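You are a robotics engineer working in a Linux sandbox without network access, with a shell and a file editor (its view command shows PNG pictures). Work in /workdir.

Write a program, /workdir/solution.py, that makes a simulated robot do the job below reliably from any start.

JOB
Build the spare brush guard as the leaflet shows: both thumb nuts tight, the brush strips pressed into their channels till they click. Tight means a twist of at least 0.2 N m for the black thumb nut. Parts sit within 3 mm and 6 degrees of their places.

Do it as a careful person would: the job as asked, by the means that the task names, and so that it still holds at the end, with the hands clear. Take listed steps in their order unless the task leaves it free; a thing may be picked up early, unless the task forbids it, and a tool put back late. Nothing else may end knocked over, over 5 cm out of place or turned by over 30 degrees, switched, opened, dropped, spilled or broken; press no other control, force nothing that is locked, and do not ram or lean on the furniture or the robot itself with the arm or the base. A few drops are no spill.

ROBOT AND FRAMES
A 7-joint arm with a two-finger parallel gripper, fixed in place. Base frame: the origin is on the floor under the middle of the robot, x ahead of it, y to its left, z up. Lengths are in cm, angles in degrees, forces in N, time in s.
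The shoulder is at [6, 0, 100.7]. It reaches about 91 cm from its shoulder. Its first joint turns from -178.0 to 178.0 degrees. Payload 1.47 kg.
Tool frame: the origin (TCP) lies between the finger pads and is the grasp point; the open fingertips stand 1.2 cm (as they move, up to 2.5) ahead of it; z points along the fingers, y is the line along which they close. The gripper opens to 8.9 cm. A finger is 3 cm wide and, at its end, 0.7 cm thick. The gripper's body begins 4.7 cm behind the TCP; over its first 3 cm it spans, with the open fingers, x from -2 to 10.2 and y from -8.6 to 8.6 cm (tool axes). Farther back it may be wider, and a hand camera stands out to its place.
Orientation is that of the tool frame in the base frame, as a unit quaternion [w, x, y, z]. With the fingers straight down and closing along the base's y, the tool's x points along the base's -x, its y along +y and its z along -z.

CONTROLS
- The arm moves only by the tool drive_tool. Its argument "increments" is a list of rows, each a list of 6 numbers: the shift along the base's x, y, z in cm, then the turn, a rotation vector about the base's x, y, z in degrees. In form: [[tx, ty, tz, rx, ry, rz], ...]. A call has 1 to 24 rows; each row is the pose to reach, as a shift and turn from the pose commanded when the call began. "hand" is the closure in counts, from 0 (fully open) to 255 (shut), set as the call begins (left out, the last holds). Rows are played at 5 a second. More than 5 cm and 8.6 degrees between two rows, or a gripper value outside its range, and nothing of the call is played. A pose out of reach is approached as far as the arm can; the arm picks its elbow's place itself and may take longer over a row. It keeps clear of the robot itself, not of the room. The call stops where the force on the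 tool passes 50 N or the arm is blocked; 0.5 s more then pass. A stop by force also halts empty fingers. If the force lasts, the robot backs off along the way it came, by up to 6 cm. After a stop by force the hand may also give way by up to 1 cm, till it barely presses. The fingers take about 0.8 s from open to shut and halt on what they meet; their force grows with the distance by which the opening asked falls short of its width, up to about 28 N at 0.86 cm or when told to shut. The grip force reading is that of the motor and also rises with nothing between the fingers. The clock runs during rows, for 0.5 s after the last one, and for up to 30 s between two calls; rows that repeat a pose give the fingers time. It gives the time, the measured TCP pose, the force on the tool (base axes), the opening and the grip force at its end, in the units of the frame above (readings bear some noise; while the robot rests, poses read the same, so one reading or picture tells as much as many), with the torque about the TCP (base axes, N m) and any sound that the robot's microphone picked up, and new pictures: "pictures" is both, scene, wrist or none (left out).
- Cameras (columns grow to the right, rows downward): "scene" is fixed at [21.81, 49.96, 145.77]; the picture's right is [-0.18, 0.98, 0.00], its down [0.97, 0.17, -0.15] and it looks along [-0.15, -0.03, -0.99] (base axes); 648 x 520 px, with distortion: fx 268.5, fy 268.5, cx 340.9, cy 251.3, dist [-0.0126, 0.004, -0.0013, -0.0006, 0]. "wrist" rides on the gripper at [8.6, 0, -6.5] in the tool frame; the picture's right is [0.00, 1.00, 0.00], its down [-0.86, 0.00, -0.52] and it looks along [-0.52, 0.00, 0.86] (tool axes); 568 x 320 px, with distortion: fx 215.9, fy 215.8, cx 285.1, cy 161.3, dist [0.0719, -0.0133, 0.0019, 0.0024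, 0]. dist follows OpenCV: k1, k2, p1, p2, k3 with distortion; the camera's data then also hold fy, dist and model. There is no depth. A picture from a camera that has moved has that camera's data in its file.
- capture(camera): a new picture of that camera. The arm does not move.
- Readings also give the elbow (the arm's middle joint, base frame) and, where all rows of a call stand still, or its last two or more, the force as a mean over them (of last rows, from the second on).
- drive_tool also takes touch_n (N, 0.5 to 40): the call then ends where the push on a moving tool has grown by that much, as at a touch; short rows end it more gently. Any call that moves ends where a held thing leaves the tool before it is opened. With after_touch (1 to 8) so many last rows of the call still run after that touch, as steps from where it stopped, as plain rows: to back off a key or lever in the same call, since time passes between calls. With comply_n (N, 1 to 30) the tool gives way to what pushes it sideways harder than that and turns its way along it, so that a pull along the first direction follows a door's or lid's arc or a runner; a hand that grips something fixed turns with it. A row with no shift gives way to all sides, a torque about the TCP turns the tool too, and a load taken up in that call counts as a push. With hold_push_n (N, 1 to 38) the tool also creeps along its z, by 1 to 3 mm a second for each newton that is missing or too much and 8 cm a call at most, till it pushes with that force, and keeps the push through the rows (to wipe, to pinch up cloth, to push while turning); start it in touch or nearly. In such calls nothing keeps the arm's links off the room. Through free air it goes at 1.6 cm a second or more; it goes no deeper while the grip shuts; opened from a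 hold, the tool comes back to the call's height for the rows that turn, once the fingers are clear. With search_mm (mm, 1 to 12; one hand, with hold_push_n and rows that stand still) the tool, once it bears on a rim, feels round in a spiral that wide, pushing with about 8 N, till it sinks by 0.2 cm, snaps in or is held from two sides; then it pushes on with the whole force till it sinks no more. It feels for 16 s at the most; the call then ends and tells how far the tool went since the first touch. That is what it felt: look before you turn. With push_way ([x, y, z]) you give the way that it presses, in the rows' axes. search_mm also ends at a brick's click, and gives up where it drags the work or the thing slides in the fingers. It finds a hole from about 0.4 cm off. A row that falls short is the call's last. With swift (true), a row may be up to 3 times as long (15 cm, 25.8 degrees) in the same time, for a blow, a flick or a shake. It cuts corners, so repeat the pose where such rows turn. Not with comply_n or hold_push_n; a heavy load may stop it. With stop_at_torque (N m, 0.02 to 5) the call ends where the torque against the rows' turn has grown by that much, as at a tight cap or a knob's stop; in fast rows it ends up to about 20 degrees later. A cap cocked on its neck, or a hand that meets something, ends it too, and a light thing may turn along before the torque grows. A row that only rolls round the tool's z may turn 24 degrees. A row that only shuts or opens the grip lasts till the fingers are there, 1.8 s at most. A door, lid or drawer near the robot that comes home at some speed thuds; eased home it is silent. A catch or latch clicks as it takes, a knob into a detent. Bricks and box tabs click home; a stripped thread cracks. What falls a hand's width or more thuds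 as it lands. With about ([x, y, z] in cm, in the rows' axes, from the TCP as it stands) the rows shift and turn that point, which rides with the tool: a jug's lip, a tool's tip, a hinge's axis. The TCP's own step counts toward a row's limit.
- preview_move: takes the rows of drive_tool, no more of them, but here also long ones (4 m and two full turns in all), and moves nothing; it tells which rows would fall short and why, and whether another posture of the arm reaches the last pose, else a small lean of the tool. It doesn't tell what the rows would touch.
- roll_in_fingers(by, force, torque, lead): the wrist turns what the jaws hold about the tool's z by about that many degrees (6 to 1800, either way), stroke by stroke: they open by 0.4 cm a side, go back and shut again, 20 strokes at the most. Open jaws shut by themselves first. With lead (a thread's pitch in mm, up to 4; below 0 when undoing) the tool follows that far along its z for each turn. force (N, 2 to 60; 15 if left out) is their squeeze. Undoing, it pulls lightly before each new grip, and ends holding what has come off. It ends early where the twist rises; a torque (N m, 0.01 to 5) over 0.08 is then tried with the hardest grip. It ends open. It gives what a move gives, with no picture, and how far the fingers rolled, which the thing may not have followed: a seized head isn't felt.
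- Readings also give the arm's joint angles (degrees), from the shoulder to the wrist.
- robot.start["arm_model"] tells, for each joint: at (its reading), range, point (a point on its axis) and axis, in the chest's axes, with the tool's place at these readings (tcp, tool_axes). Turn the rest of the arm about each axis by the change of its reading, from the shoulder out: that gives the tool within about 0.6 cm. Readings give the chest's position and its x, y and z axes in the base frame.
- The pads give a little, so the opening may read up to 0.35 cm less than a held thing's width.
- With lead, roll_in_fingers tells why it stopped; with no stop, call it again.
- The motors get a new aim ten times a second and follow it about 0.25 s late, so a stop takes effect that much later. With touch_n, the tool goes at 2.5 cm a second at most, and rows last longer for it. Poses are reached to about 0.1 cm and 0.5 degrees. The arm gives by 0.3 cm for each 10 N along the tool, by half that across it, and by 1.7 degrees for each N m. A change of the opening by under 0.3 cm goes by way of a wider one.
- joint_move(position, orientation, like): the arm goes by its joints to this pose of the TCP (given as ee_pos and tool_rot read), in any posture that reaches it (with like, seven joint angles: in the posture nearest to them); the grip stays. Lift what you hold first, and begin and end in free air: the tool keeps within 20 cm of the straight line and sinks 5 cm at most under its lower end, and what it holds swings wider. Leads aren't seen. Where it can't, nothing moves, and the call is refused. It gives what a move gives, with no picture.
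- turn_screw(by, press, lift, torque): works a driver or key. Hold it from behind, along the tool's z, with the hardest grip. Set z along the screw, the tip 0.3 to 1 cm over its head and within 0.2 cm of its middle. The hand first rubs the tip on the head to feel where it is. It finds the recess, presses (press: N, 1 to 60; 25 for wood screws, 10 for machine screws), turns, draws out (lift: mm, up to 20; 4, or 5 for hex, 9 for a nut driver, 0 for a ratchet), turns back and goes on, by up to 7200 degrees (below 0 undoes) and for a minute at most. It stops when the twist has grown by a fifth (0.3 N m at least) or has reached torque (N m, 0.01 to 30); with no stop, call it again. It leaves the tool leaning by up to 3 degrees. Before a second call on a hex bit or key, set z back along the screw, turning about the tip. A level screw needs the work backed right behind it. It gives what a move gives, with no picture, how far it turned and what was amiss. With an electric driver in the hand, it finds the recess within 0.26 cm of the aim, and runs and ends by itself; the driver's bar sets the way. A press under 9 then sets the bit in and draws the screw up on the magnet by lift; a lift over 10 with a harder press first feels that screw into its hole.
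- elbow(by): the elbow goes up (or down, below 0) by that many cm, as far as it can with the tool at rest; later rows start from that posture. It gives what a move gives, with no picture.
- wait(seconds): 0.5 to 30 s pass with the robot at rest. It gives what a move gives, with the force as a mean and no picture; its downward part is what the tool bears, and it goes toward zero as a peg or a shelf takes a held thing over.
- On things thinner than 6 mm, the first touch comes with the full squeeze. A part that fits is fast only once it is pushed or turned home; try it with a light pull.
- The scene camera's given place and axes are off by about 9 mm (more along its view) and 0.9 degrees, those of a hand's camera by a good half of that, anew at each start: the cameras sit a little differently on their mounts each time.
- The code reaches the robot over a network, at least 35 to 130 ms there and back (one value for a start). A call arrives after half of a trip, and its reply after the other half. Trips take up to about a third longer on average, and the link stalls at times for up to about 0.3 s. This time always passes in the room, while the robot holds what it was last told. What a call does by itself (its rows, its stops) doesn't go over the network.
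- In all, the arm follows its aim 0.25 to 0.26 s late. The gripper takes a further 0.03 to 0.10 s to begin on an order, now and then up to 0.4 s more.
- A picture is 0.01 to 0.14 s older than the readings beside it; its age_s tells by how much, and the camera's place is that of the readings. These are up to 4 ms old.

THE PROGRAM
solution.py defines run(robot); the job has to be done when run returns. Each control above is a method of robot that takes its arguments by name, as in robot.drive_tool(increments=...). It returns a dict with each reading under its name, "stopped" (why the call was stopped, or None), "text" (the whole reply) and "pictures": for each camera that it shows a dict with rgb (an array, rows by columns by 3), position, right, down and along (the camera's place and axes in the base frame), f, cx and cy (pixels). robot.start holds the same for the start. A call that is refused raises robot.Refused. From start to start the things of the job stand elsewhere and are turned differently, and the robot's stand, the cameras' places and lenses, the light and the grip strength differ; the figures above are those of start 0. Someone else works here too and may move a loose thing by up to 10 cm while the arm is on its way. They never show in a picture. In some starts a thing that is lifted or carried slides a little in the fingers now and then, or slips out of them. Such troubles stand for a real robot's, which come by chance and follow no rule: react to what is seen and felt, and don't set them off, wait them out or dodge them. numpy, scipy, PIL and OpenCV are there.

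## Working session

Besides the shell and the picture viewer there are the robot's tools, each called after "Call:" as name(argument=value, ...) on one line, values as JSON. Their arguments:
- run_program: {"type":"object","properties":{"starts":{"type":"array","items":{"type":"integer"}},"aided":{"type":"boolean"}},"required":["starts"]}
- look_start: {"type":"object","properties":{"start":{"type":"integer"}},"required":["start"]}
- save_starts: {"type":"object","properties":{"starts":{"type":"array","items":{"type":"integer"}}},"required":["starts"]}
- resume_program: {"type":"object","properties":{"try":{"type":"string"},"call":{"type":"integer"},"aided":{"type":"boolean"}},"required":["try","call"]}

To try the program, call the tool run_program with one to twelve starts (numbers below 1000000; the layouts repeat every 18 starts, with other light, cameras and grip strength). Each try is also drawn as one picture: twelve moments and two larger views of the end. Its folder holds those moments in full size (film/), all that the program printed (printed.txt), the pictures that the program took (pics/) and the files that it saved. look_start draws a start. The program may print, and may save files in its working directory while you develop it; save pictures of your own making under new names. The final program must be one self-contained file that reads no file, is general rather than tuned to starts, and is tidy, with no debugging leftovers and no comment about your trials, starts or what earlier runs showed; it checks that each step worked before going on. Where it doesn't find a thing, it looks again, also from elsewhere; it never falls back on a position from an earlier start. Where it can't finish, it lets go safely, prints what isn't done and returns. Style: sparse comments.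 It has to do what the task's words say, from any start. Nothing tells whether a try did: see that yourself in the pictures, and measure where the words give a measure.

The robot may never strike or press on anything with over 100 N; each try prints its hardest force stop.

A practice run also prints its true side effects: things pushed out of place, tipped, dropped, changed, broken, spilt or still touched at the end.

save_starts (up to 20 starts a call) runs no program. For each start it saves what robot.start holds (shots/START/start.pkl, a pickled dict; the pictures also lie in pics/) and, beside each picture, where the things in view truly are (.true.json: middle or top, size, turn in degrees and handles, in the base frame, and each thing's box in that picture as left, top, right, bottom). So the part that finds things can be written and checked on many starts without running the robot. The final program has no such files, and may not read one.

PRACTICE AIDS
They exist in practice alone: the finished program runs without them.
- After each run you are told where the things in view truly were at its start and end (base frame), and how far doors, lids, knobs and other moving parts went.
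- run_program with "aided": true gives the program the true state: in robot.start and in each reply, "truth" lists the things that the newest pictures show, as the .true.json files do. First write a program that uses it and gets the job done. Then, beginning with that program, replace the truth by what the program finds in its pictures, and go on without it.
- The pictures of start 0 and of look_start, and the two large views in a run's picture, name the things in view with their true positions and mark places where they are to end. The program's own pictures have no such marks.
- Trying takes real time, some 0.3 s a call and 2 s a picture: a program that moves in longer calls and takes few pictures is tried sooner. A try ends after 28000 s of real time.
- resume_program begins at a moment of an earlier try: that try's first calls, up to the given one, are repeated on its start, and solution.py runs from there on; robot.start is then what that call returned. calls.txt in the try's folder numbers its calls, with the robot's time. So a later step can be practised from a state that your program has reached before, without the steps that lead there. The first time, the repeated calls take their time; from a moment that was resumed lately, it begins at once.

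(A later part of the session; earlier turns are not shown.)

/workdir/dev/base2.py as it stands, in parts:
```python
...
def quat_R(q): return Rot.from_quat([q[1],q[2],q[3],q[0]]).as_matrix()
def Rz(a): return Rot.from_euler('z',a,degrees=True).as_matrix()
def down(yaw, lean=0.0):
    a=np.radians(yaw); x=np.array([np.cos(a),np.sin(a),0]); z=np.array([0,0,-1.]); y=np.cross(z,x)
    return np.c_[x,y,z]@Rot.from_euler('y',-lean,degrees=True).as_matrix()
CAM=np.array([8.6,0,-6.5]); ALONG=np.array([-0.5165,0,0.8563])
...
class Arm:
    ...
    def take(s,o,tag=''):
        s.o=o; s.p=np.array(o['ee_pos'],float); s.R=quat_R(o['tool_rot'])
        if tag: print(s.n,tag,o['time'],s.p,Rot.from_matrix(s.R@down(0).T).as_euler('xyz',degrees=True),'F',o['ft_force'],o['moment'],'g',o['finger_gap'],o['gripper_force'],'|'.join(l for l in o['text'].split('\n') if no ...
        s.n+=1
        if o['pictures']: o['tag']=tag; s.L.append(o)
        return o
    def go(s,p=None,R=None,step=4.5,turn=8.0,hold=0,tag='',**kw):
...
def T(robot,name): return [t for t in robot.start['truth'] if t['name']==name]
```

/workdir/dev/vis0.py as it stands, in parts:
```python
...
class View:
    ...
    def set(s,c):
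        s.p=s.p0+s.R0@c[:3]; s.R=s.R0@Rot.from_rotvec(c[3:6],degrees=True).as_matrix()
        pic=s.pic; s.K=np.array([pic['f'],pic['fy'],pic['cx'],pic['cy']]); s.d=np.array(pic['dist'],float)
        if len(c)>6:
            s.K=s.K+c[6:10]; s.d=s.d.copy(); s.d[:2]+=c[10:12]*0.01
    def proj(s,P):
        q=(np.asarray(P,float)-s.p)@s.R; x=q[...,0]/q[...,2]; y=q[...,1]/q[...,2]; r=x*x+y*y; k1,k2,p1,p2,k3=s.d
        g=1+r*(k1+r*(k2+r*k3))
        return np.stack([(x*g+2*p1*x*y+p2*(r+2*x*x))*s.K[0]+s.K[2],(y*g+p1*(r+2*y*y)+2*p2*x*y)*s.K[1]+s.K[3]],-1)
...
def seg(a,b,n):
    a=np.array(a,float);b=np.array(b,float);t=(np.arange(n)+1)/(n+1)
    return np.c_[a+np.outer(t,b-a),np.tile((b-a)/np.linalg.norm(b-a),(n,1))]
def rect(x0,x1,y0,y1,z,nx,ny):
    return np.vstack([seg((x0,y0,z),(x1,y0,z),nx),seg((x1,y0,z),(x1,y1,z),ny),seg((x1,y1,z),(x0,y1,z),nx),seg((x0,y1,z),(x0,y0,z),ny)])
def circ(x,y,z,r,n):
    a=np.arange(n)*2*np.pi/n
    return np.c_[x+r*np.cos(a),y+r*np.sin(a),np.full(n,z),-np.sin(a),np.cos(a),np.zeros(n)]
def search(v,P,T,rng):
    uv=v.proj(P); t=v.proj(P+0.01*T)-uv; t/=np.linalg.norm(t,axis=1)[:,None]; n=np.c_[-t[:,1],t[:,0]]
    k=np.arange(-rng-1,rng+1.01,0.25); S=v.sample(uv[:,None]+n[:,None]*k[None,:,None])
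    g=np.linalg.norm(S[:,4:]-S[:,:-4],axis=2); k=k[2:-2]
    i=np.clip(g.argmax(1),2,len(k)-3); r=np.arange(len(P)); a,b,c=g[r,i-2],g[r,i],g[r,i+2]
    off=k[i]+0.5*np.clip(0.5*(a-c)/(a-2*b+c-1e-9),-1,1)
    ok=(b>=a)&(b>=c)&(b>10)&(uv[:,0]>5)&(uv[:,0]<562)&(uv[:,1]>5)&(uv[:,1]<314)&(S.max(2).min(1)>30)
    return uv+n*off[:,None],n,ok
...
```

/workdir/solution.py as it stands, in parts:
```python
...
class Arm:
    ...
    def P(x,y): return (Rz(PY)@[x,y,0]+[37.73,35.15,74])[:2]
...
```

```bash
cd /workdir; head -95 runs/005_start1/printed.txt | sed 's/|stops so far[^|]*//; s/mean force/mf/' | cut -c1-260
```

```text
0 start 0.0 [ 41.69  26.68 108.  ] [  0.   0. 180.] F [0.0, 0.6, -0.1] [0.01, -0.02, -0.03] g 8.85 0.1 
1 pan over 3.0 [21.43 46.99 86.09] [  0.09   0.14 155.87] F [-0.9, -0.2, 0.1] [0.0, 0.0, 0.01] g 7.21 0.0 mf: [-0.11, 0.51, -0.46]
   err [ 0.12 -0.02  0.07] [0.14 0.09 0.13]
   err [ 0.01  0.07 -0.02] [0.14 0.09 0.13]
   err [-0.09  0.01 -0.03] [-0.34  0.07 -0.46]
6 pan at 9.1 [21.46 46.9  76.76] [  0.41  -0.26 155.87] F [0.3, 0.3, 1.3] [-0.01, 0.06, 0.0] g 7.21 0.0 mf: [-0.18, -0.1, 0.06]
7 pan shut 10.8 [21.47 46.92 76.78] [  0.41  -0.26 155.87] F [-0.4, -0.1, 3.0] [-0.06, 0.03, 0.01] g 5.61 28.2 mf: [-0.03, -0.37, 1.22]
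8 pan lifted 12.8 [21.61 46.9  85.98] [  0.41  -0.26 155.87] F [0.3, 0.3, 0.1] [0.03, -0.03, -0.01] g 5.61 27.7 mf: [-0.32, 0.14, -0.15]
   err [ 0.08 -0.03  0.07] [-0.06 -0.1  -0.1 ]
   err [-0.03  0.04 -0.04] [-0.06 -0.1   0.47]
   err [ 0.02 -0.03 -0.  ] [-0.06 -0.1  -0.1 ]
14 pan above 20.3 [37.71 35.17 78.51] [  0.06  -0.1  118.15] F [-0.5, 0.4, -0.6] [0.03, 0.03, -0.02] g 5.61 28.3 mf: [-0.17, 0.54, -0.21]
15 pan down 21.8 [37.84 35.22 78.35] [  0.06  -0.1  118.15] F [-0.2, -0.8, -0.4] [0.06, 0.0, -0.03] g 5.61 27.9 stopped in row 5: the force on the tool changed by as much as was asked; the commanded pose now lies on the row's line, as far along as the tool got
16 open 22.8 [37.84 35.22 78.34] [  0.06  -0.1  118.15] F [-0.3, -0.4, 0.1] [-0.02, 0.0, -0.02] g 6.79 0.0 mf: [-0.08, 0.11, -0.08]
17 pan done 24.6 [37.92 35.33 86.07] [ -0.12   0.2  118.15] F [-0.4, 0.2, -0.2] [-0.02, -0.01, 0.02] g 6.79 0.1 mf: [-0.13, -0.35, -0.01]
18 sleeve over 29.2 [61.11 16.87 86.83] [  -0.15    0.2  -127.38] F [-0.6, -0.6, 0.3] [0.02, 0.0, -0.01] g 3.41 0.1 out of reach, approached as far as the arm can: row 15 (row 15: joint 7 at its end (1 is at the shoulder); short by 1.0 cm and 4.0 degrees)
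STOP stopped in row 3: the force on the tool passed its limit at 50 N (the readings are from after the stop); the commanded pose is now the measured one
   err [ 5.72 -4.54 -6.65] [-0.41 -0.05 27.28]
   err [ 5.72 -4.53 -6.65] [-0.41 -0.05 27.28]
   err [ 5.72 -4.54 -6.65] [-0.41 -0.05 27.28]
23 sleeve at 33.5 [61.08 17.04 83.74] [  -0.21    0.36 -127.28] F [-0.8, -0.7, 2.8] [0.04, 0.05, 0.04] g 3.41 0.1 mf: [0.03, -0.72, 3.77]
24 sleeve shut 34.7 [61.09 17.   83.72] [  -0.1     0.31 -127.38] F [0.3, -1.3, 2.2] [-0.02, 0.01, 0.01] g 0.01 22.0 mf: [0.66, -1.03, 3.45]
25 sleeve lifted 35.7 [61.01 17.11 84.7 ] [  -0.      0.26 -127.18] F [0.4, -0.2, 2.4] [-0.04, -0.09, -0.02] g 0.01 22.9 stops so far: 1, the hardest at 50 N|stopped in row 2: the held thing left the tool; the commanded pose is now the measured one
STOP stopped in row 2: the force on the tool passed its limit at 50 N (the readings are from after the stop); the commanded pose is now the measured one
   err [-10.82  14.26  -1.03] [-0.22 -0.15 50.62]
   err [-10.67  14.17  -1.03] [-0.12 -0.2  50.11]
   err [-10.7   14.13  -1.03] [-0.12 -0.2  50.11]
31 sl above 42.1 [52.53 27.76 83.73] [  -0.09    0.07 -110.11] F [0.4, -2.5, 2.7] [-0.12, -0.01, 0.03] g 0.01 21.7 mf: [0.87, -1.66, 4.17]
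32 sl down 43.2 [52.5  27.71 83.73] [  -0.19    0.13 -110.11] F [-0.2, -0.1, -0.1] [-0.02, -0.01, 0.04] g 0.01 22.8 stops so far: 2, the hardest at 50 N|stopped in row 2: the force on the tool changed by as much as was asked; the commanded pose now lies on the
33 search 60.4 [52.59 27.63 83.74] [  -0.6     0.55 -111.51] F [-1.4, 2.0, 7.9] [0.01, 0.01, 0.05] g 0.01 22.3 mf: [-1.81, 0.89, 8.23]|out of reach, approached as far as the arm can: row 3 (row 3: joint 7 at its end (1 is at the shoulder); short by 0.0 cm and 
34 sl down 61.6 [52.56 27.57 83.74] [  -0.31    0.77 -111.51] F [-0.3, 0.1, 1.4] [0.04, 0.0, 0.02] g 0.01 21.8 stops so far: 2, the hardest at 50 N|stopped in row 3: the force on the tool changed by as much as was asked; the commanded pose now lies on the row'
35 open 62.8 [52.58 27.48 83.8 ] [  -0.12    0.22 -111.51] F [-0.1, -0.2, 0.4] [-0.03, -0.04, 0.0] g 3.0 0.1 mf: [-0.38, 0.19, 1.25]
36 sl done 64.2 [52.54 27.4  87.09] [  -0.12    0.22 -111.51] F [0.0, 0.2, -0.7] [0.0, -0.01, 0.0] g 3.0 0.0 mf: [-0.21, -0.1, 0.07]
37 sleeve over 66.6 [56.03  9.83 87.11] [  -0.25    0.42 -151.65] F [0.5, -0.4, 0.1] [0.02, -0.03, -0.03] g 3.41 0.1 mf: [-0.28, -0.12, -0.12]
   err [ 0.35 -0.02 -0.22] [-0.27 -0.23 51.51]
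   err [-0.08  0.13 -0.  ] [-0.35 -0.3  28.2 ]
   err [-0.07  0.12 -0.  ] [-0.35 -0.3  28.2 ]
42 sleeve at 72.2 [56.37  9.77 77.7 ] [  -0.41    0.2  -128.2 ] F [0.1, 0.1, -0.2] [0.0, 0.02, 0.01] g 3.41 0.1 mf: [0.13, -0.11, -0.12]
43 sleeve shut 73.4 [56.37  9.77 77.7 ] [  -0.41    0.2  -128.2 ] F [0.4, -0.4, 0.4] [-0.03, -0.01, -0.01] g 1.81 27.9 mf: [-0.2, -0.07, 0.37]
44 sleeve lifted 75.5 [56.53  9.75 86.95] [  -0.31    0.15 -128.2 ] F [0.1, -0.9, 0.0] [0.01, 0.02, -0.02] g 1.81 27.9 mf: [-0.11, -0.22, -0.26]
   err [-0.24  0.05 -0.16] [-0.16 -0.04 28.06]
   err [-0.13  0.08 -0.03] [-0.16 -0.04 16.68]
   err [-0.15  0.09 -0.04] [-0.06 -0.1  16.76]
50 sl above 82.7 [30.   35.39 82.74] [ -0.07   0.09 -76.76] F [0.4, -0.3, 0.6] [0.0, 0.0, 0.02] g 1.81 28.1 mf: [0.18, 0.01, -0.43]
51 sl down 84.2 [29.89 35.39 82.21] [ -0.07   0.09 -76.76] F [-0.7, -0.7, 0.3] [-0.04, -0.01, -0.01] g 1.81 27.5 stops so far: 2, the hardest at 50 N|stopped in row 4: the force on the tool changed by as much as was asked; the commanded pose now lies on the ro
52 search 93.0 [29.87 35.27 79.7 ] [ -0.11  -0.23 -77.34] F [0.3, 2.8, 0.0] [0.1, -0.01, -0.01] g 1.81 27.8 mf: [-0.06, 1.65, 0.62]|out of reach, approached as far as the arm can: row 3 (row 3: joint 7 at its end (1 is at the shoulder); short by 0.0 cm and 0.0
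53 sl down 95.0 [29.84 35.26 78.64] [ -0.02  -0.16 -77.18] F [0.0, 4.3, -0.5] [0.06, -0.02, 0.0] g 1.81 27.4 stops so far: 2, the hardest at 50 N|stopped in row 7: the force on the tool changed by as much as was asked; the commanded pose now lies on the row's 
54 open 96.1 [30.   35.14 78.66] [ -0.14  -0.55 -77.18] F [0.0, -1.0, 0.4] [0.03, -0.03, -0.01] g 3.01 0.1 mf: [-0.09, 1.29, 0.08]
55 sl done 98.1 [29.91 35.32 87.01] [ -0.14  -0.55 -77.18] F [0.7, -0.1, 0.2] [0.02, 0.01, -0.01] g 3.01 0.1 mf: [0.12, -0.31, 0.33]
56 sleeve over 99.0 [31.12 34.82 86.77] [ -0.61  -0.34 -77.09] F [0.5, -0.1, -0.3] [-0.03, 0.0, 0.01] g 3.38 0.0 out of reach, approached as far as the arm can: row 1 (row 1: joint 7 at its end (1 is at the shoulder); short by 2.8 cm and 1.0 degrees)
   err [ 32.87 -12.74  -8.33] [ 0.69 -0.16 32.41]
   err [ 32.88 -12.74  -8.33] [ 0.69 -0.16 32.66]
   err [ 32.88 -12.74  -8.32] [ 0.69 -0.16 32.66]
61 sleeve at 103.0 [31.12 34.74 86.03] [ -0.46  -0.52 -77.66] F [0.9, 0.0, 1.5] [0.01, -0.04, 0.03] g 3.38 0.1 mf: [-0.05, -0.15, 0.05]
62 sleeve shut 104.3 [31.12 34.74 86.02] [ -0.46  -0.52 -77.66] F [0.7, 0.2, 0.0] [0.01, 0.01, 0.01] g 0.0 22.7 mf: [-0.03, -0.08, -0.22]
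63 sleeve lifted 106.3 [31.16 34.71 95.62] [ -0.46  -0.52 -77.66] F [0.1, -0.3, 0.9] [-0.03, -0.03, -0.02] g 0.0 22.8 mf: [-0.17, 0.0, 0.18]
   err [ 32.51 -12.61  -8.46] [ 0.7  -0.41 32.43]
   err [15.8  -6.22 -4.22] [ 0.4  -0.23 15.62]
   err [15.64 -6.08 -4.13] [ 0.56 -0.19 15.62]
69 sl above 114.9 [29.97 40.91 84.06] [ -0.36  -0.28 -75.62] F [0.3, 0.7, -0.2] [-0.03, 0.01, -0.01] g 0.0 22.6 mf: [0.25, -0.03, -0.17]
70 sl down 117.3 [29.81 41.12 82.13] [ -0.36  -0.28 -75.62] F [0.2, 0.3, 0.1] [-0.02, -0.02, 0.0] g 0.0 22.9 stops so far: 2, the hardest at 50 N
71 search 129.9 [29.86 41.08 80.71] [ -0.36  -0.28 -76.1 ] F [0.4, 0.0, 0.1] [0.0, -0.01, 0.01] g 0.0 23.0 mf: [-0.02, 0.01, -0.01]|out of reach, approached as far as the arm can: row 3 (row 3: joint 7 at its end (1 is at the shoulder); short by 0.0 cm and 0.0
72 sl down 132.9 [30.04 41.01 78.04] [ -0.38  -0.44 -76.6 ] F [-0.4, -0.8, -0.5] [0.01, 0.01, 0.01] g 0.0 23.4 out of reach, approached as far as the arm can: row 12 (row 12: joint 7 at its end (1 is at the shoulder); short by 0.3 cm and 1.0 degrees)
73 open 134.1 [30.04 41.02 78.05] [ -0.29  -0.37 -76.6 ] F [-0.2, -0.3, 0.2] [0.0, 0.0, -0.02] g 2.99 0.1 mf: [-0.14, 0.06, 0.02]
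74 sl done 136.2 [30.08 41.   87.08] [ -0.29  -0.37 -76.6 ] F [0.2, 0.8, -0.2] [-0.01, 0.01, 0.01] g 2.99 0.2 mf: [-0.15, 0.17, 0.32]
75 sleeve over 138.6 [44.46 51.33 87.35] [  -0.05   -0.51 -116.66] F [-0.2, -0.7, 0.0] [0.0, 0.01, -0.02] g 3.41 0.2 mf: [0.27, 0.05, 0.21]
   err [-0.37  0.13 -0.26] [ 0.44 -0.53 16.66]
   err [ 0.19 -0.06 -0.07] [-0.16  0.01  0.14]
   err [0.01 0.02 0.08] [-0.07  0.09 -0.34]
80 sleeve at 145.0 [44.29 51.09 77.03] [   0.07    0.09 -100.14] F [-0.5, 0.5, 1.0] [-0.04, -0.02, 0.01] g 3.41 0.0 mf: [-0.13, -0.13, -0.07]
81 sleeve shut 146.3 [44.29 51.09 77.02] [   0.07    0.09 -100.14] F [-0.7, -0.7, 0.0] [-0.02, -0.01, -0.03] g 1.8 28.0 mf: [-0.19, -0.11, 0.02]
82 sleeve lifted 148.3 [44.28 51.17 86.96] [   0.07    0.09 -100.14] F [0.6, 0.2, -0.6] [0.0, -0.03, 0.0] g 1.8 27.8 mf: [-0.26, -0.13, 0.11]
   err [ -9.41 -20.23  -0.19] [-0.04  0.16 35.84]
   err [ -8.96 -19.18  -0.14] [-0.04  0.16 34.21]
   err [ -8.85 -19.08  -0.15] [-0.04  0.16 34.21]
88 sl above 153.9 [42.08 46.33 80.07] [  0.16   0.   -93.32] F [-0.2, -0.9, -0.5] [0.01, 0.03, -0.02] g 1.8 27.8 mf: [-0.07, -0.07, -0.07]
89 sl down 156.3 [41.82 46.55 77.9 ] [  0.16   0.   -93.32] F [-0.5, -0.1, 0.2] [-0.01, 0.0, -0.03] g 1.8 27.9 stops so far: 2, the hardest at 50 N
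90 open 157.5 [41.81 46.6  77.91] [  0.16   0.   -93.32] F [-0.6, 0.5, 0.0] [-0.02, 0.01, -0.02] g 2.99 0.1 mf: [0.18, 0.12, 0.04]
91 sl done 159.5 [41.71 46.71 87.04] [  0.16   0.   -93.32] F [1.0, -0.6, 0.0] [0.02, 0.0, 0.0] g 2.99 0.0 mf: [-0.11, -0.29, 0.27]
93 carrier over 161.7 [40.69 48.31 87.01] [  0.     0.   -91.94] F [-0.1, -0.1, 0.0] [-0.01, 0.03, 0.02] g 2.78 0.0 out of reach, approached as far as the arm can: row 1 (row 1: joint 7 at its end (1 is at the shoulder); short by 3.3 cm and 0.0 degrees)
   err [-11.48   7.19  -1.38] [-0.18  0.2  49.39]
   err [-11.32   7.09  -1.35] [-0.35  0.39 48.91]
   err [-11.33   7.1   -1.35] [-0.51  0.32 48.91]
98 carrier at 166.3 [40.56 48.21 78.45] [  0.4    0.25 -91.46] F [-0.4, 2.2, 5.5] [-0.09, -0.06, 0.02] g 2.78 0.5 mf: [-0.22, 1.22, 4.61]
99 carrier shut 167.6 [40.62 48.14 78.42] [  0.33  -0.16 -91.46] F [1.0, -0.5, 5.0] [-0.04, -0.05, 0.03] g 0.01 21.8 mf: [0.47, -0.33, 5.03]
100 carrier lifted 168.6 [40.62 48.06 79.23] [  0.4    0.09 -91.62] F [0.3, -0.3, 1.2] [-0.04, -0.01, 0.02] g 0.01 22.4 stops so far: 2, the hardest at 50 N|stopped in row 2: the held thing left the tool; the commanded pose is now the measured one
STOP stopped in row 3: the force on the tool passed its limit at 50 N (the readings are from after the stop); the commanded pose is now the measured one
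   err [ -1.08 -16.71   4.38] [ -0.84  -0.07 119.67]
   err [ -1.09 -16.72   4.38] [ -0.81  -0.2  119.51]
   err [ -1.09 -16.72   4.38] [ -0.81  -0.2  119.51]
106 car above 173.7 [40.7  48.34 78.42] [  0.48   0.49 -91.46] F [-1.1, -0.6, 2.5] [0.01, 0.04, -0.02] g 0.01 21.8 mf: [-0.94, -0.77, 2.99]
107 car down 174.9 [40.7  48.34 78.42] [  0.48   0.49 -91.62] F [-0.2, 0.1, 1.2] [0.01, -0.01, 0.01] g 0.01 22.3 stops so far: 3, the hardest at 50 N|stopped in row 3: the force on the tool changed by as much as was asked; the commanded pose now lies on the ro
108 open 176.1 [40.67 48.38 78.54] [  0.56   0.57 -91.46] F [-0.4, 0.4, 2.1] [0.0, -0.03, 0.0] g 3.04 0.1 mf: [0.06, 0.31, 2.03]
109 car done 178.1 [40.58 48.29 87.08] [  0.48   0.49 -91.46] F [-0.2, -0.6, 0.8] [0.0, 0.02, 0.02] g 3.04 0.1 mf: [-0.08, -0.11, 0.14]
```

```bash
cd /workdir/dev; cat > t1.py <<'E'
from base2 import *
np.set_printoptions(precision=3)
for run in ('004','005'):
  L=pickle.load(open(f'../runs/{run}_start1/obs.pkl','rb'))
  for o in L[:16] if run=='005' else L[-7:]:
    w=o['pictures']['wrist']; C=np.c_[w['right'],w['down'],w['along']]; R=quat_R(o['tool_rot'])
    M=np.array([[0,1,0],[-.8563,0,-.5165],[-.5165,0,.8563]]).T; Rc=C@M.T
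    print(o['tag'],o['tool_rot'],Rot.from_matrix(Rc).as_quat()[[3,0,1,2]],Rot.from_matrix(Rc@R.T).as_rotvec(degrees=True),(w['position']-o['ee_pos'])@Rc, w['age_s'])
for i in range(4):
    d=pickle.load(open(f'../shots/{i}/start.pkl','rb'));m=d['arm_model'];P=np.array(m['point']);A=np.array(m['axis'])
    print(np.array(m['tcp'])+d['chest position']-d['ee_pos'],m['at'],np.linalg.norm(np.diff(np.vstack([P,m['tcp']]),axis=0),axis=1),(P[4]-P[3])@A[4],(P[6]-P[5])@A[6])
E
python3 t1.py
```

```text
hand0 [0.002, 0.923, 0.385, 0.001] [ 0.002  0.923  0.385 -0.   ] [-0.041  0.129 -0.045] [ 8.608  0.023 -6.485] 0.076
hand100 [0.002, 0.923, 0.385, 0.001] [ 0.002  0.923  0.385 -0.   ] [-0.041  0.129 -0.043] [ 8.608  0.023 -6.485] 0.103
hand150 [0.002, 0.923, 0.385, 0.001] [ 0.002  0.923  0.385 -0.   ] [-0.041  0.129 -0.043] [ 8.608  0.023 -6.485] 0.097
hand180 [0.002, 0.923, 0.385, 0.001] [ 0.002  0.923  0.385 -0.   ] [-0.041  0.127 -0.049] [ 8.608  0.022 -6.485] 0.081
hand200 [0.002, 0.923, 0.385, 0.001] [ 0.002  0.923  0.385 -0.   ] [-0.041  0.129 -0.043] [ 8.608  0.023 -6.485] 0.098
hand220 [0.002, 0.923, 0.385, 0.001] [ 0.002  0.923  0.385 -0.   ] [-0.041  0.129 -0.043] [ 8.608  0.023 -6.485] 0.092
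hand255 [0.002, 0.923, 0.385, 0.001] [ 0.002  0.923  0.385 -0.   ] [-0.041  0.129 -0.045] [ 8.608  0.023 -6.485] 0.086
start [0.0, 0.0, 1.0, 0.0] [ 0.001  0.     1.    -0.   ] [-0.025 -0.067 -0.026] [ 8.613 -0.017 -6.46 ] 0.081
pan over [0.001, 0.209, 0.978, -0.001] [ 0.001  0.209  0.978 -0.002] [-0.092 -0.023  0.009] [ 8.604 -0.035 -6.47 ] 0.1
pan at [-0.003, 0.209, 0.978, -0.003] [-0.003  0.209  0.978 -0.003] [ 0.003 -0.04   0.01 ] [ 8.577  0.017 -6.436] 0.094
pan shut [-0.003, 0.209, 0.978, -0.003] [-0.003  0.209  0.978 -0.003] [ 0.014 -0.049  0.013] [ 8.577  0.019 -6.427] 0.088
pan lifted [-0.003, 0.209, 0.978, -0.003] [-0.003  0.209  0.978 -0.003] [ 0.01  -0.034  0.014] [ 8.565  0.013 -6.455] 0.095
pan above [-0.001, 0.514, 0.858, 0.0] [-0.001  0.514  0.858  0.   ] [-0.009 -0.047 -0.066] [ 8.583  0.028 -6.46 ] 0.073
pan done [0.002, 0.514, 0.858, 0.0] [ 0.002  0.514  0.858 -0.001] [-0.096 -0.004 -0.073] [ 8.616  0.009 -6.432] 0.083
sleeve over [0.001, -0.443, 0.896, 0.002] [ 0.001 -0.443  0.896  0.001] [-0.076 -0.09  -0.002] [ 8.636 -0.03  -6.47 ] 0.072
sleeve at [0.002, -0.444, 0.896, 0.003] [ 0.002 -0.443  0.896  0.002] [-0.065 -0.002 -0.089] [ 8.649 -0.045 -6.457] 0.096
sleeve shut [0.002, -0.443, 0.896, 0.002] [ 0.002 -0.443  0.896  0.002] [-0.002 -0.037 -0.003] [ 8.645 -0.044 -6.45 ] 0.08
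sleeve lifted [0.002, -0.445, 0.896, 0.001] [ 0.002 -0.444  0.896  0.001] [ 0.015  0.001 -0.056] [ 8.656 -0.056 -6.461] 0.102
sl above [0.0, -0.573, 0.82, 0.001] [ 0.001 -0.572  0.82   0.001] [ 0.049 -0.036 -0.061] [ 8.633 -0.057 -6.469] 0.102
sl done [0.001, -0.563, 0.827, 0.002] [ 0.001 -0.563  0.827  0.002] [ 0.005 -0.035  0.002] [ 8.639 -0.062 -6.477] 0.094
sleeve over [0.003, -0.245, 0.97, 0.003] [ 0.003 -0.245  0.97   0.004] [ 0.059  0.016 -0.025] [ 8.621 -0.03  -6.456] 0.077
sleeve at [0.0, -0.437, 0.9, 0.004] [ 0.001 -0.436  0.9    0.004] [-0.006 -0.096 -0.065] [ 8.63  -0.08  -6.438] 0.088
sleeve shut [0.0, -0.437, 0.9, 0.004] [ 0.001 -0.436  0.9    0.004] [-0.006 -0.096 -0.065] [ 8.63  -0.08  -6.438] 0.073
[-0.02  0.01  0.02] [97.34, -8.01, 0.36, 114.04, 0.05, 73.96, -82.33] [ 0.    29.296  5.25  35.123  0.    12.321 14.98 ] 34.259495 9.700652
[ 0.01  0.   -0.03] [37.69, -6.47, -0.83, 105.52, -0.13, 80.94, -143.12] [ 0.    29.296  5.247 35.117  0.    12.328 14.98 ] 34.250981 9.701677
[ 0.   -0.01  0.01] [94.16, -40.77, -60.52, 117.95, -34.75, 85.91, -136.24] [ 0.    29.305  5.249 35.122  0.    12.32  14.98 ] 34.256549 9.702672999999999
[ 0.    0.   -0.02] [38.04, 1.39, 2.13, 101.0, -0.06, 77.61, -139.82] [ 0.    29.299  5.246 35.113  0.    12.327 14.98 ] 34.245241 9.700581
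```

```bash
cd /workdir; cat dev/base2.py > solution.py; cat >> solution.py <<'E'
def run(robot):
    a=Arm(robot); a.cR=down(180)
    try: job(a,robot)
    finally: pickle.dump(a.L,open('obs.pkl','wb'))
def job(a,robot):
    rng=np.random.default_rng(0)
    a.go([32,30,95],down(100))
    for i in range(36):
        yaw=[135,90,45,0,-45,-90,-45,0,45,90,135,180][i//3]
        p=np.array([37.7,35.2,84])+rng.uniform(-1,1,3)*[2,2,1]+Rz(yaw)@[2,0,0]
        if i%3: p=a.cp+rng.uniform(-.15,.15,3)
        R=down(yaw)
        a.go(p+[0,0,.9],R)
        o=a.go(p,R,step=.3,hold=2,pictures='wrist'); o['cmd']=(p,R)
        w=o['pictures']['wrist']; C=np.c_[w['right'],w['down'],w['along']]
        M=np.array([[0,1,0],[-.8563,0,-.5165],[-.5165,0,.8563]]).T; Rc=C@M.T
        print(yaw,a.p-p,w['position']-Rc@CAM-p,Rot.from_matrix(Rc@R.T).as_rotvec(degrees=True),o['joint angles'])
    a.go([32,30,95],down(100))
    print(robot.elbow(by=10)['text'])
    o=robot.joint_move(position=[32,30,95],orientation=[0,.9239,.3827,0],like=[45,-10,0,120,0,70,0]); print(o['text'])
    print(robot.preview_move(increments=[[10,10,-10,0,0,0],[25,25,-15,0,0,0]]))
    print(robot.preview_move(increments=[[10,10,-10,0,0,0]]))
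E
```

```text
(no output)
```

Call:
run_program(starts=[1])

```text
start 1: the program ran to its end; ended at 115 s after 78 calls; force stops 0; side effects: none; picture: runs/006_start1/film.png
truly, at the start (base frame, cm): guard foot plate middle [37.7, 35.2, 76.6], turned 28.0 degrees; catch pan middle [21.5, 46.8, 74.8], turned 66.0 degrees; spacer sleeve middle [66.8, 12.5, 75.0], turned 58.0 degrees; spacer sleeve middle [44.3, 51.1, 75.0], turned -157.0 degrees; spacer sleeve middle [64.0, 22.0, 75.6], turned -174.0 degrees; spacer sleeve middle [56.3, 9.9, 75.6], turned 86.0 degrees; brush carrier middle [31.9, 58.3, 74.7], turned -43.0 degrees; black thumb nut middle [40.9, 20.9, 75.4], turned 79.0 degrees; black thumb nut middle [53.9, 39.5, 74.8], turned -135.0 degrees; long brush strip middle [57.9, 29.2, 77.9], turned -135.0 degrees; short brush strip middle [53.1, 26.5, 77.9], turned -45.0 degrees; short brush strip middle [60.9, 18.8, 77.9], turned -45.0 degrees; brush board middle [55.2, 20.9, 74.6], turned -45.0 degrees; guard leaflet middle [54.3, 55.7, 88.7], turned -44.0 degrees
truly, at the end (base frame, cm): guard foot plate middle [37.7, 35.2, 76.6], turned 28.0 degrees; catch pan middle [21.5, 46.8, 74.8], turned 66.0 degrees; spacer sleeve middle [44.3, 51.1, 75.0], turned -157.0 degrees; spacer sleeve middle [64.0, 22.0, 75.6], turned -174.0 degrees; spacer sleeve middle [56.3, 9.9, 75.6], turned 86.0 degrees; brush carrier middle [31.9, 58.3, 74.7], turned -43.0 degrees; black thumb nut middle [40.9, 20.9, 75.4], turned 79.0 degrees; black thumb nut middle [53.9, 39.5, 74.8], turned -135.0 degrees; long brush strip middle [57.9, 29.2, 77.9], turned -135.0 degrees; short brush strip middle [53.1, 26.5, 77.9], turned -45.0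 degrees; short brush strip middle [60.9, 18.8, 77.9], turned -45.0 degrees; brush board middle [55.2, 20.9, 74.6], turned -45.0 degrees; guard leaflet middle [54.3, 55.7, 88.7], turned -44.0 degrees
01] [ 0.07  0.05 -0.01] [-0.27 -0.11  0.01] [44.0, 12.5, 4.3, 122.3, -1.7, 45.2, 4.3]
45 [-0.05  0.01 -0.01] [ 0.   -0.01 -0.03] [-0.28 -0.11  0.01] [43.9, 12.6, 4.4, 122.3, -1.7, 45.1, 4.3]
90 [0.07 0.04 0.08] [0.12 0.07 0.06] [-0.22  0.05 -0.14] [40.3, 14.8, 10.9, 120.3, -4.0, 45.3, -36.2]
90 [-0.01  0.03  0.02] [ 0.01  0.04 -0.  ] [-0.22  0.03 -0.15] [40.3, 15.1, 11.0, 120.4, -4.1, 45.1, -36.0]
90 [ 0.05 -0.04  0.01] [ 0.09 -0.06 -0.03] [-0.22  0.03 -0.15] [40.1, 15.0, 11.0, 120.2, -4.1, 45.2, -36.2]
135 [-0.04 -0.05 -0.09] [-0.02 -0.06 -0.13] [-0.1   0.19 -0.08] [34.7, 10.1, 17.3, 129.7, -4.3, 40.9, -80.0]
135 [0.05 0.01 0.01] [ 0.06  0.02 -0.06] [-0.08  0.2  -0.07] [34.4, 10.0, 17.3, 129.4, -4.3, 41.3, -80.2]
135 [-0.04 -0.06  0.02] [-0.02 -0.08 -0.03] [-0.09  0.19 -0.09] [34.4, 9.9, 17.5, 129.3, -4.3, 41.5, -80.2]
180 [-0.02  0.    0.1 ] [ 0.   -0.01  0.05] [ 0.05 -0.06 -0.25] [29.0, 6.3, 21.0, 131.2, -3.3, 42.9, -127.5]
180 [ 0.01  0.08 -0.09] [ 0.01  0.01 -0.14] [ 0.05 -0.06 -0.24] [28.9, 6.9, 21.0, 131.1, -3.6, 42.5, -127.4]
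180 [ 0.07 -0.   -0.07] [ 0.06 -0.04 -0.11] [ 0.04 -0.05 -0.25] [28.7, 7.0, 21.0, 130.7, -3.7, 42.7, -127.5]
time: 112.8
ee_pos: [32.32, 30.06, 95.16]
tool_rot: [0.001, 0.642, 0.767, 0.002]
ft_force: [-0.5, 0.6, 0.4]
moment: [0.0, 0.01, 0.04]
finger_gap: 8.85
gripper_force: 0.1
joint angles: [30.9, -13.0, 16.9, 132.8, 4.3, 59.6, -54.9]
elbow: [3.56, 0.7, 130.4]
out of reach, approached as far as the arm can: row 1
chest position: [0.01, 0.0, 100.68]
chest axes: [[1.0, 0.0, 0.0], [0.0, 1.0, 0.0], [0.0, 0.0, 1.0]]
time: 114.8
ee_pos: [32.01, 29.98, 94.98]
tool_rot: [0.001, 0.924, 0.383, 0.001]
ft_force: [-0.1, 0.2, 0.5]
moment: [0.02, -0.02, 0.0]
finger_gap: 8.85
gripper_force: 0.1
joint angles: [45.5, -12.7, 3.5, 133.3, 0.6, 59.4, 3.6]
elbow: [4.84, -0.89, 130.33]
chest position: [0.01, 0.0, 100.68]
chest axes: [[1.0, 0.0, 0.0], [0.0, 1.0, 0.0], [0.0, 0.0, 1.0]]
{'stopped': None, 'text': 'would fall short: row 2 (row 2: the arm is stretched; short by 2.6 cm and 0.0 degrees; no clear posture reaches the last pose from here; it does with the tool turned by [30.0, 0.0, 0.0] degrees about the base axes)', 'would fall short': 'row 2 (row 2: the arm is stretched; short by 2.6 cm and 0.0 degrees; no clear posture reaches the last pose from here; it does with the tool turned by [30.0, 0.0, 0.0] degrees about the base axes)', 'pictures': {}}
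{'stopped': None, 'text': 'every row is in reach', 'every row is in reach': '', 'pictures': {}}
```

```bash
cd /workdir/dev; cat > cal3.py <<'E'
from vis0 import *
np.set_printoptions(precision=3,suppress=True,linewidth=170)
L=pickle.load(open('../runs/006_start1/obs.pkl','rb'))[1:]; V=[View(o['pictures']['wrist']) for o in L]
MM=np.array([[0,1,0],[-.8563,0,-.5165],[-.5165,0,.8563]]).T; CAM=np.array([8.6,0,-6.5])
def model(g,cam):
    h,yx,y0,y1,W,H,ph,pr,z0=g
    M=[rect(-yx,yx,y0,y1,1.0,12,1)]+[circ(s*6.8,-4,ph,pr,12) for s in(-1,1)]
    M+=[seg((*a,z0 if vis else h),(*b,z0 if vis else h),n) for a,b,n,vis in (((-W,-H),(W,-H),36,cam[1]<-6),((W,-H),(W,H),24,cam[0]>9),((W,H),(-W,H),36,cam[1]>6),((-W,H),(-W,-H),24,cam[0]<-9))]
    return np.vstack(M)
def gn(res,x,w,sc):
    x0=x.copy()
    for it in range(4):
        r=res(x); J=np.array([(res(x+e*1e-4)-r)/1e-4 for e in np.eye(len(x))]).T
        for k in range(5):
            rr=r if k==0 else r+J@d
            W=1/(1+(rr/sc)**2); d=-np.linalg.solve(J.T@(J*W[:,None])+np.diag(w**2),J.T@(W*r)+w**2*(x-x0))
        x=x+d
    return x
P0=[v.p0.copy() for v in V]; R0=[v.R0.copy() for v in V]
for mode in ('cam','ee','mean','cmd'):
    for v,o,p,R in zip(V,L,P0,R0):
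        v.R0=R; pe=o['ee_pos']+R@MM.T@CAM
        v.p0={'cam':p,'ee':pe,'mean':(p+pe)/2,'cmd':o['cmd'][0]+R@MM.T@CAM}[mode]
    x=np.r_[37.73,35.15,74,28, 1,3,-5.8,-5.2,9,6,2.4,.24,0,.35,-.1,-.7,-.3,.3,0]
    for rng in (6,4,3,2,2):
        obs=[]
        for v in V:
            v.set(x[-6:]); R=Rz(x[3]); cam=(v.p-x[:3])@R; M=model(x[4:-6],cam)
            obs.append((v,cam,*search(v,M[:,:3]@R.T+x[:3],M[:,3:]@R.T,rng)))
        def one(x,ob):
            v,cam,q,n,ok=ob; v.set(x[-6:]); return ((v.proj(model(x[4:-6],cam)[:,:3]@Rz(x[3]).T+x[:3])-q)*n).sum(1)[ok]
        res=lambda x:np.concatenate([one(x,ob) for ob in obs])
        x=gn(res,x,np.r_[.1,.1,1e4,.1,np.full(9,300 if rng>3 else 1),np.full(6,.1)],rng/6)
    print(mode,x,1.48*np.median(abs(res(x))))
    D=np.array([gn(lambda d:one(np.r_[x[:4]+d,x[4:]],ob),np.zeros(4),np.full(4,.1),.3) for ob in obs])
    print('  per-view sd',D.std(0))
    if mode=='cam':
        for v,o,d in list(zip(V,L,D))[::2]:
            Rc=v.R0@MM.T; p,R=o['cmd']; print('  ',o['ee_pos']-p,v.p0-Rc@CAM-p,Rot.from_matrix(Rc@R.T).as_rotvec(degrees=True),'vis',-d)
E
time python3 cal3.py
```

```text
cam [37.728 35.126 74.    28.1    0.923  3.009 -5.803 -5.193  8.99   5.994  2.332  0.227  0.088  0.359 -0.109 -0.697 -0.237  0.335 -0.122] 0.22104116008582325
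  per-view sd [0.009 0.013 0.013 0.021]
   [ 0.016 -0.143 -0.072] [ 0.047 -0.153 -0.125] [-0.002 -0.159  0.016] vis [-0.012 -0.008  0.01  -0.007]
   [-0.033 -0.002 -0.104] [-0.013 -0.007 -0.133] [-0.03  -0.169 -0.003] vis [-0.01   0.008 -0.011 -0.011]
   [ 0.04  -0.174 -0.017] [ 0.078 -0.171 -0.074] [-0.154 -0.083  0.123] vis [-0.002 -0.01  -0.022  0.015]
   [-0.038 -0.01   0.02 ] [ 0.014 -0.038 -0.027] [-0.076  0.045  0.074] vis [-0.004 -0.015  0.002  0.021]
   [ 0.088  0.052 -0.008] [ 0.112  0.044 -0.037] [-0.075  0.025  0.073] vis [ 0.013 -0.007 -0.017  0.02 ]
   [0.027 0.048 0.036] [ 0.095  0.029 -0.001] [0.057 0.022 0.24 ] vis [-0.004  0.005 -0.006  0.004]
   [-0.102  0.08  -0.062] [-0.06   0.036 -0.091] [ 0.134 -0.127  0.005] vis [ 0.005  0.017 -0.009  0.017]
   [-0.074 -0.009  0.059] [-0.023 -0.033  0.011] [ 0.14  -0.119  0.01 ] vis [0.008 0.002 0.01  0.003]
   [ 0.08  -0.09  -0.006] [ 0.109 -0.135 -0.067] [ 0.129 -0.171  0.203] vis [-0.004 -0.006  0.012 -0.025]
   [-0.054 -0.047 -0.009] [-0.016 -0.083 -0.056] [0.062 0.063 0.039] vis [ 0.002  0.007 -0.008 -0.025]
   [-0.009  0.014  0.014] [ 0.057 -0.011 -0.03 ] [0.07  0.084 0.033] vis [ 0.002 -0.006 -0.    -0.017]
   [ 0.016  0.013 -0.007] [ 0.086 -0.015 -0.05 ] [ 0.152 -0.087  0.171] vis [-0.012  0.001 -0.009  0.019]
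   [-0.071  0.005  0.008] [-0.028  0.034 -0.058] [-0.262 -0.129  0.002] vis [ 0.001 -0.018  0.024 -0.003]
   [-0.051  0.009 -0.006] [ 0.002 -0.006 -0.028] [-0.284 -0.115  0.009] vis [ 0.01   0.003 -0.012  0.005]
   [-0.01   0.033  0.023] [ 0.013  0.039 -0.004] [-0.216  0.034 -0.155] vis [ 0.012 -0.032 -0.032  0.044]
   [-0.036 -0.054 -0.087] [-0.024 -0.055 -0.127] [-0.097  0.189 -0.079] vis [-0.006 -0.006  0.003 -0.024]
   [-0.035 -0.055  0.021] [-0.015 -0.076 -0.03 ] [-0.093  0.193 -0.087] vis [0.027 0.018 0.013 0.005]
   [ 0.006  0.076 -0.091] [ 0.013  0.014 -0.142] [ 0.045 -0.06  -0.244] vis [-0.009  0.028 -0.002 -0.037]
ee [37.694 35.148 74.    28.056  0.926  3.008 -5.802 -5.192  8.988  5.991  2.33   0.226  0.081  0.36  -0.145 -0.671 -0.222  0.325 -0.084] 0.2512948075589912
  per-view sd [0.014 0.015 0.011 0.024]
mean [37.711 35.137 74.    28.083  0.925  3.008 -5.802 -5.193  8.99   5.993  2.331  0.227  0.084  0.36  -0.127 -0.684 -0.229  0.33  -0.107] 0.21359255063570995
  per-view sd [0.01  0.012 0.01  0.022]
cmd [37.718 35.14  74.    28.655  0.954  3.017 -5.812 -5.193  8.974  5.975  2.318  0.217 -0.01   0.26  -0.166 -0.675 -0.312  0.617 -0.618] 0.6579191756528389
  per-view sd [0.05  0.066 0.05  0.029]
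real	0m14.734s
user	0m23.124s
sys	0m0.124s
```

```bash
cd /workdir; cat dev/base2.py > solution.py; cat >> solution.py <<'E'
def run(robot):
    a=Arm(robot); a.cR=down(180)
    a.go([32,30,95],down(60),hold=2)
    def trial(name,rows,n=8,alt=True,**kw):
        D=[];W=[];t=a.o['time']
        for i in range(n):
            p,R=a.p,a.R; s=(-1)**i if alt else 1
            r=(np.array(rows,float)*s)
            a.take(robot.drive_tool(increments=r.tolist(),**kw)); D.append(a.p-p-r[-1,:3]); W.append(Rot.from_matrix(a.R@R.T).as_rotvec(degrees=True)-r[-1,3:])
        D=np.array(D);np.set_printoptions(precision=3)
        print(name,'step rms',np.sqrt((D**2).mean(0)),'cum',np.cumsum(D,0).std(0),'rot',np.sqrt((np.array(W)**2).mean(0)),'dt %.1f'%((a.o['time']-t)/n))
    Z=lambda z:[0,0,z,0,0,0]
    trial('zero',[Z(0)])
    for z in (.005,.02,.04,.08,.15,.3,1,4): trial('z%g'%z,[Z(z)]*2)
    for z in (.02,.04,.08): trial('x%g'%z,[[z,0,0,0,0,0]]*2)
    trial('x.02 one way',[[.02,0,0,0,0,0]]*2,alt=False)
    trial('z.04x20',[Z(.04*(i+1)) for i in range(20)]+[Z(.8)])
    trial('z.01x20',[Z(.01*(i+1)) for i in range(20)]+[Z(.2)])
    trial('there and back',[Z(.5),Z(0),Z(0)])
    trial('touch',[Z(.1*(i+1)) for i in range(5)]+[Z(.5)],touch_n=3)
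    trial('comply',[Z(.1*(i+1)) for i in range(5)]+[Z(.5)],comply_n=2)
    for r in (.02,.1,.3,1): trial('rz%g'%r,[[0,0,0,0,0,r]]*2)
    for n,f in ((1,2),(2,2),(2,6),(4,2)):
        a.go([32,30,105],down(60),hold=2)
        trial('push%d %d'%(n,f),[Z(0)]*n,n=2,hold_push_n=f); a.cp=a.p
    print(a.o['text'])
E
```

```text
(no output)
```

Call:
run_program(starts=[1], aided=true)

```text
start 1: the program ran to its end; ended at 270 s after 189 calls; force stops 0; side effects: none; picture: runs/007_start1/film.png
truly, at the start (base frame, cm): guard foot plate middle [37.7, 35.2, 76.6], turned 28.0 degrees; catch pan middle [21.5, 46.8, 74.8], turned 66.0 degrees; spacer sleeve middle [66.8, 12.5, 75.0], turned 58.0 degrees; spacer sleeve middle [44.3, 51.1, 75.0], turned -157.0 degrees; spacer sleeve middle [64.0, 22.0, 75.6], turned -174.0 degrees; spacer sleeve middle [56.3, 9.9, 75.6], turned 86.0 degrees; brush carrier middle [31.9, 58.3, 74.7], turned -43.0 degrees; black thumb nut middle [40.9, 20.9, 75.4], turned 79.0 degrees; black thumb nut middle [53.9, 39.5, 74.8], turned -135.0 degrees; long brush strip middle [57.9, 29.2, 77.9], turned -135.0 degrees; short brush strip middle [53.1, 26.5, 77.9], turned -45.0 degrees; short brush strip middle [60.9, 18.8, 77.9], turned -45.0 degrees; brush board middle [55.2, 20.9, 74.6], turned -45.0 degrees; guard leaflet middle [54.3, 55.7, 88.7], turned -44.0 degrees
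truly, at the end (base frame, cm): guard foot plate middle [37.7, 35.2, 76.6], turned 28.0 degrees; catch pan middle [21.5, 46.8, 74.8], turned 66.0 degrees; spacer sleeve middle [66.8, 12.5, 75.0], turned 58.0 degrees; spacer sleeve middle [44.3, 51.1, 75.0], turned -157.0 degrees; spacer sleeve middle [64.0, 22.0, 75.6], turned -174.0 degrees; spacer sleeve middle [56.3, 9.9, 75.6], turned 86.0 degrees; brush carrier middle [31.9, 58.3, 74.7], turned -43.0 degrees; black thumb nut middle [40.9, 20.9, 75.4], turned 79.0 degrees; black thumb nut middle [53.9, 39.5, 74.8], turned -135.0 degrees; long brush strip middle [57.9, 29.2, 77.9], turned -135.0 degrees; short brush strip middle [53.1, 26.5, 77.9], turned -45.0 degrees; short brush strip middle [60.9, 18.8, 77.9], turned -45.0 degrees; guard leaflet middle [54.3, 55.7, 88.7], turned -44.0 degrees; brush board middle [55.2, 20.9, 74.6], turned -45.0 degrees
062 0.048] cum [0.041 0.048 0.026] rot [0.021 0.078 0.   ] dt 1.0
z0.08 step rms [0.059 0.013 0.046] cum [0.051 0.014 0.03 ] rot [0.021 0.078 0.   ] dt 1.0
z0.15 step rms [0.088 0.06  0.045] cum [0.055 0.047 0.044] rot [0.03  0.111 0.   ] dt 1.0
z0.3 step rms [0.055 0.052 0.039] cum [0.051 0.039 0.052] rot [0.026 0.096 0.   ] dt 1.0
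z1 step rms [0.053 0.068 0.061] cum [0.082 0.069 0.048] rot [0.056 0.162 0.   ] dt 1.0
z4 step rms [0.143 0.167 0.143] cum [0.089 0.177 0.081] rot [0.126 0.173 0.   ] dt 1.0
x0.02 step rms [0.042 0.011 0.009] cum [0.062 0.013 0.004] rot [0.041 0.07  0.   ] dt 1.0
x0.04 step rms [0.056 0.048 0.015] cum [0.043 0.037 0.009] rot [0.021 0.078 0.   ] dt 1.0
x0.08 step rms [0.032 0.036 0.054] cum [0.026 0.048 0.038] rot [0.042 0.157 0.   ] dt 1.0
x.02 one way step rms [0.038 0.043 0.005] cum [0.028 0.037 0.004] rot [0.021 0.078 0.   ] dt 1.0
z.04x20 step rms [0.096 0.082 0.06 ] cum [0.065 0.052 0.037] rot [0.03  0.111 0.   ] dt 4.8
z.01x20 step rms [0.033 0.046 0.107] cum [0.025 0.034 0.062] rot [0.021 0.078 0.   ] dt 4.8
there and back step rms [0.063 0.072 0.043] cum [0.039 0.058 0.031] rot [0.021 0.078 0.   ] dt 1.2
touch step rms [0.047 0.051 0.066] cum [0.027 0.04  0.046] rot [0.039 0.146 0.   ] dt 1.8
comply step rms [0.029 0.019 0.017] cum [0.023 0.025 0.009] rot [0.042 0.157 0.   ] dt 1.8
rz0.02 step rms [0.029 0.038 0.041] cum [0.04  0.055 0.053] rot [0.033 0.124 0.02 ] dt 1.0
rz0.1 step rms [0.058 0.037 0.035] cum [0.037 0.007 0.031] rot [0.021 0.078 0.1  ] dt 1.0
rz0.3 step rms [0.045 0.008 0.005] cum [0.044 0.009 0.006] rot [0.015 0.055 0.3  ] dt 1.0
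rz1 step rms [0.034 0.041 0.03 ] cum [0.03  0.035 0.038] rot [0.043 0.069 0.034] dt 1.0
push1 2 step rms [0.016 0.014 0.118] cum [0.01  0.01  0.045] rot [0.157 0.042 0.   ] dt 0.8
push2 2 step rms [0.007 0.022 0.196] cum [0.    0.005 0.125] rot [0.111 0.03  0.   ] dt 1.0
push2 6 step rms [0.036 0.029 0.505] cum [0.025 0.005 0.255] rot [0. 0. 0.] dt 1.0
push4 2 step rms [0.021 0.01  0.3  ] cum [0.015 0.005 0.15 ] rot [0. 0. 0.] dt 1.4
time: 269.9
ee_pos: [31.95, 29.95, 104.3]
tool_rot: [0.0, 0.866, 0.499, -0.001]
ft_force: [0.5, 0.4, 1.1]
mean force: [-0.23, -0.18, -0.08]
moment: [-0.01, -0.03, 0.0]
finger_gap: 8.85
gripper_force: 0.0
joint angles: [30.7, -16.7, 16.1, 120.8, 4.6, 75.4, -15.0]
elbow: [2.19, -0.09, 130.38]
joints allow a turn about the tool's z of: [220.0, -170.0]
chest position: [0.01, 0.0, 100.68]
chest axes: [[1.0, 0.0, 0.0], [0.0, 1.0, 0.0], [0.0, 0.0, 1.0]]
```

```bash
cd /workdir; head -16 runs/007_start1/printed.txt
```

```text
0 start 0.0 [ 41.69  26.68 108.  ] [  0.   0. 180.] F [0.0, 0.6, -0.1] [0.01, -0.02, -0.03] g 8.85 0.1 
zero step rms [0.005 0.    0.   ] cum [0.003 0.    0.   ] rot [0. 0. 0.] dt 0.8
z0.005 step rms [0.029 0.043 0.069] cum [0.028 0.042 0.052] rot [0.021 0.078 0.   ] dt 1.0
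z0.02 step rms [0.    0.004 0.043] cum [0.    0.003 0.037] rot [0. 0. 0.] dt 1.0
z0.04 step rms [0.065 0.062 0.048] cum [0.041 0.048 0.026] rot [0.021 0.078 0.   ] dt 1.0
z0.08 step rms [0.059 0.013 0.046] cum [0.051 0.014 0.03 ] rot [0.021 0.078 0.   ] dt 1.0
z0.15 step rms [0.088 0.06  0.045] cum [0.055 0.047 0.044] rot [0.03  0.111 0.   ] dt 1.0
z0.3 step rms [0.055 0.052 0.039] cum [0.051 0.039 0.052] rot [0.026 0.096 0.   ] dt 1.0
z1 step rms [0.053 0.068 0.061] cum [0.082 0.069 0.048] rot [0.056 0.162 0.   ] dt 1.0
z4 step rms [0.143 0.167 0.143] cum [0.089 0.177 0.081] rot [0.126 0.173 0.   ] dt 1.0
x0.02 step rms [0.042 0.011 0.009] cum [0.062 0.013 0.004] rot [0.041 0.07  0.   ] dt 1.0
x0.04 step rms [0.056 0.048 0.015] cum [0.043 0.037 0.009] rot [0.021 0.078 0.   ] dt 1.0
x0.08 step rms [0.032 0.036 0.054] cum [0.026 0.048 0.038] rot [0.042 0.157 0.   ] dt 1.0
x.02 one way step rms [0.038 0.043 0.005] cum [0.028 0.037 0.004] rot [0.021 0.078 0.   ] dt 1.0
z.04x20 step rms [0.096 0.082 0.06 ] cum [0.065 0.052 0.037] rot [0.03  0.111 0.   ] dt 4.8
z.01x20 step rms [0.033 0.046 0.107] cum [0.025 0.034 0.062] rot [0.021 0.078 0.   ] dt 4.8
```

```bash
cd /workdir; cat dev/base2.py > solution.py; cat >> solution.py <<'E'
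def run(robot):
    a=Arm(robot); a.cR=down(180)
    a.go([36,34,90],down(60),hold=2)
    c=np.array([36,34,90.])
    def trial(name,rows,n=10,alt=False,**kw):
        D=[]
        for i in range(n):
            s=(-1)**i if alt else 1
            r=(np.array(rows,float)*s); c[:]+=r[-1,:3]
            a.take(robot.drive_tool(increments=r.tolist(),**kw)); D.append(a.p-c)
        print(name,' '.join('%d,%d,%d'%tuple(np.round(d*100)) for d in D))
    Z=lambda z:[0,0,z,0,0,0]
    trial('zero',[Z(0)],n=3)
    trial('x.02',[[.02,0,0,0,0,0]],n=24)
    trial('z.02',[Z(-.02)],n=24)
    trial('z.001',[Z(-.001)],n=16)
    trial('zero',[Z(0)]*3,n=3)
    trial('z.3',[Z(-.3)]*2,n=10)
    trial('comply0',[Z(0)],n=5,comply_n=5)
    trial('comply x.02',[[.02,0,0,0,0,0]],n=12,comply_n=5)
    trial('comply z.3',[Z(.3)]*2,n=10,comply_n=5)
    trial('comply z2',[Z(.5),Z(1),Z(1.5),Z(2),Z(2)],n=8,alt=True,comply_n=20)
    trial('comply x2',[[2,0,0,0,0,0]]*2,n=6,alt=True,comply_n=20)
    trial('comply touch',[Z(.5),Z(1),Z(1)],n=6,alt=True,comply_n=3,touch_n=3)
    trial('zero',[Z(0)],n=3)
    trial('hand',[Z(0)],n=2,hand=100)
E
```

```text
(no output)
```

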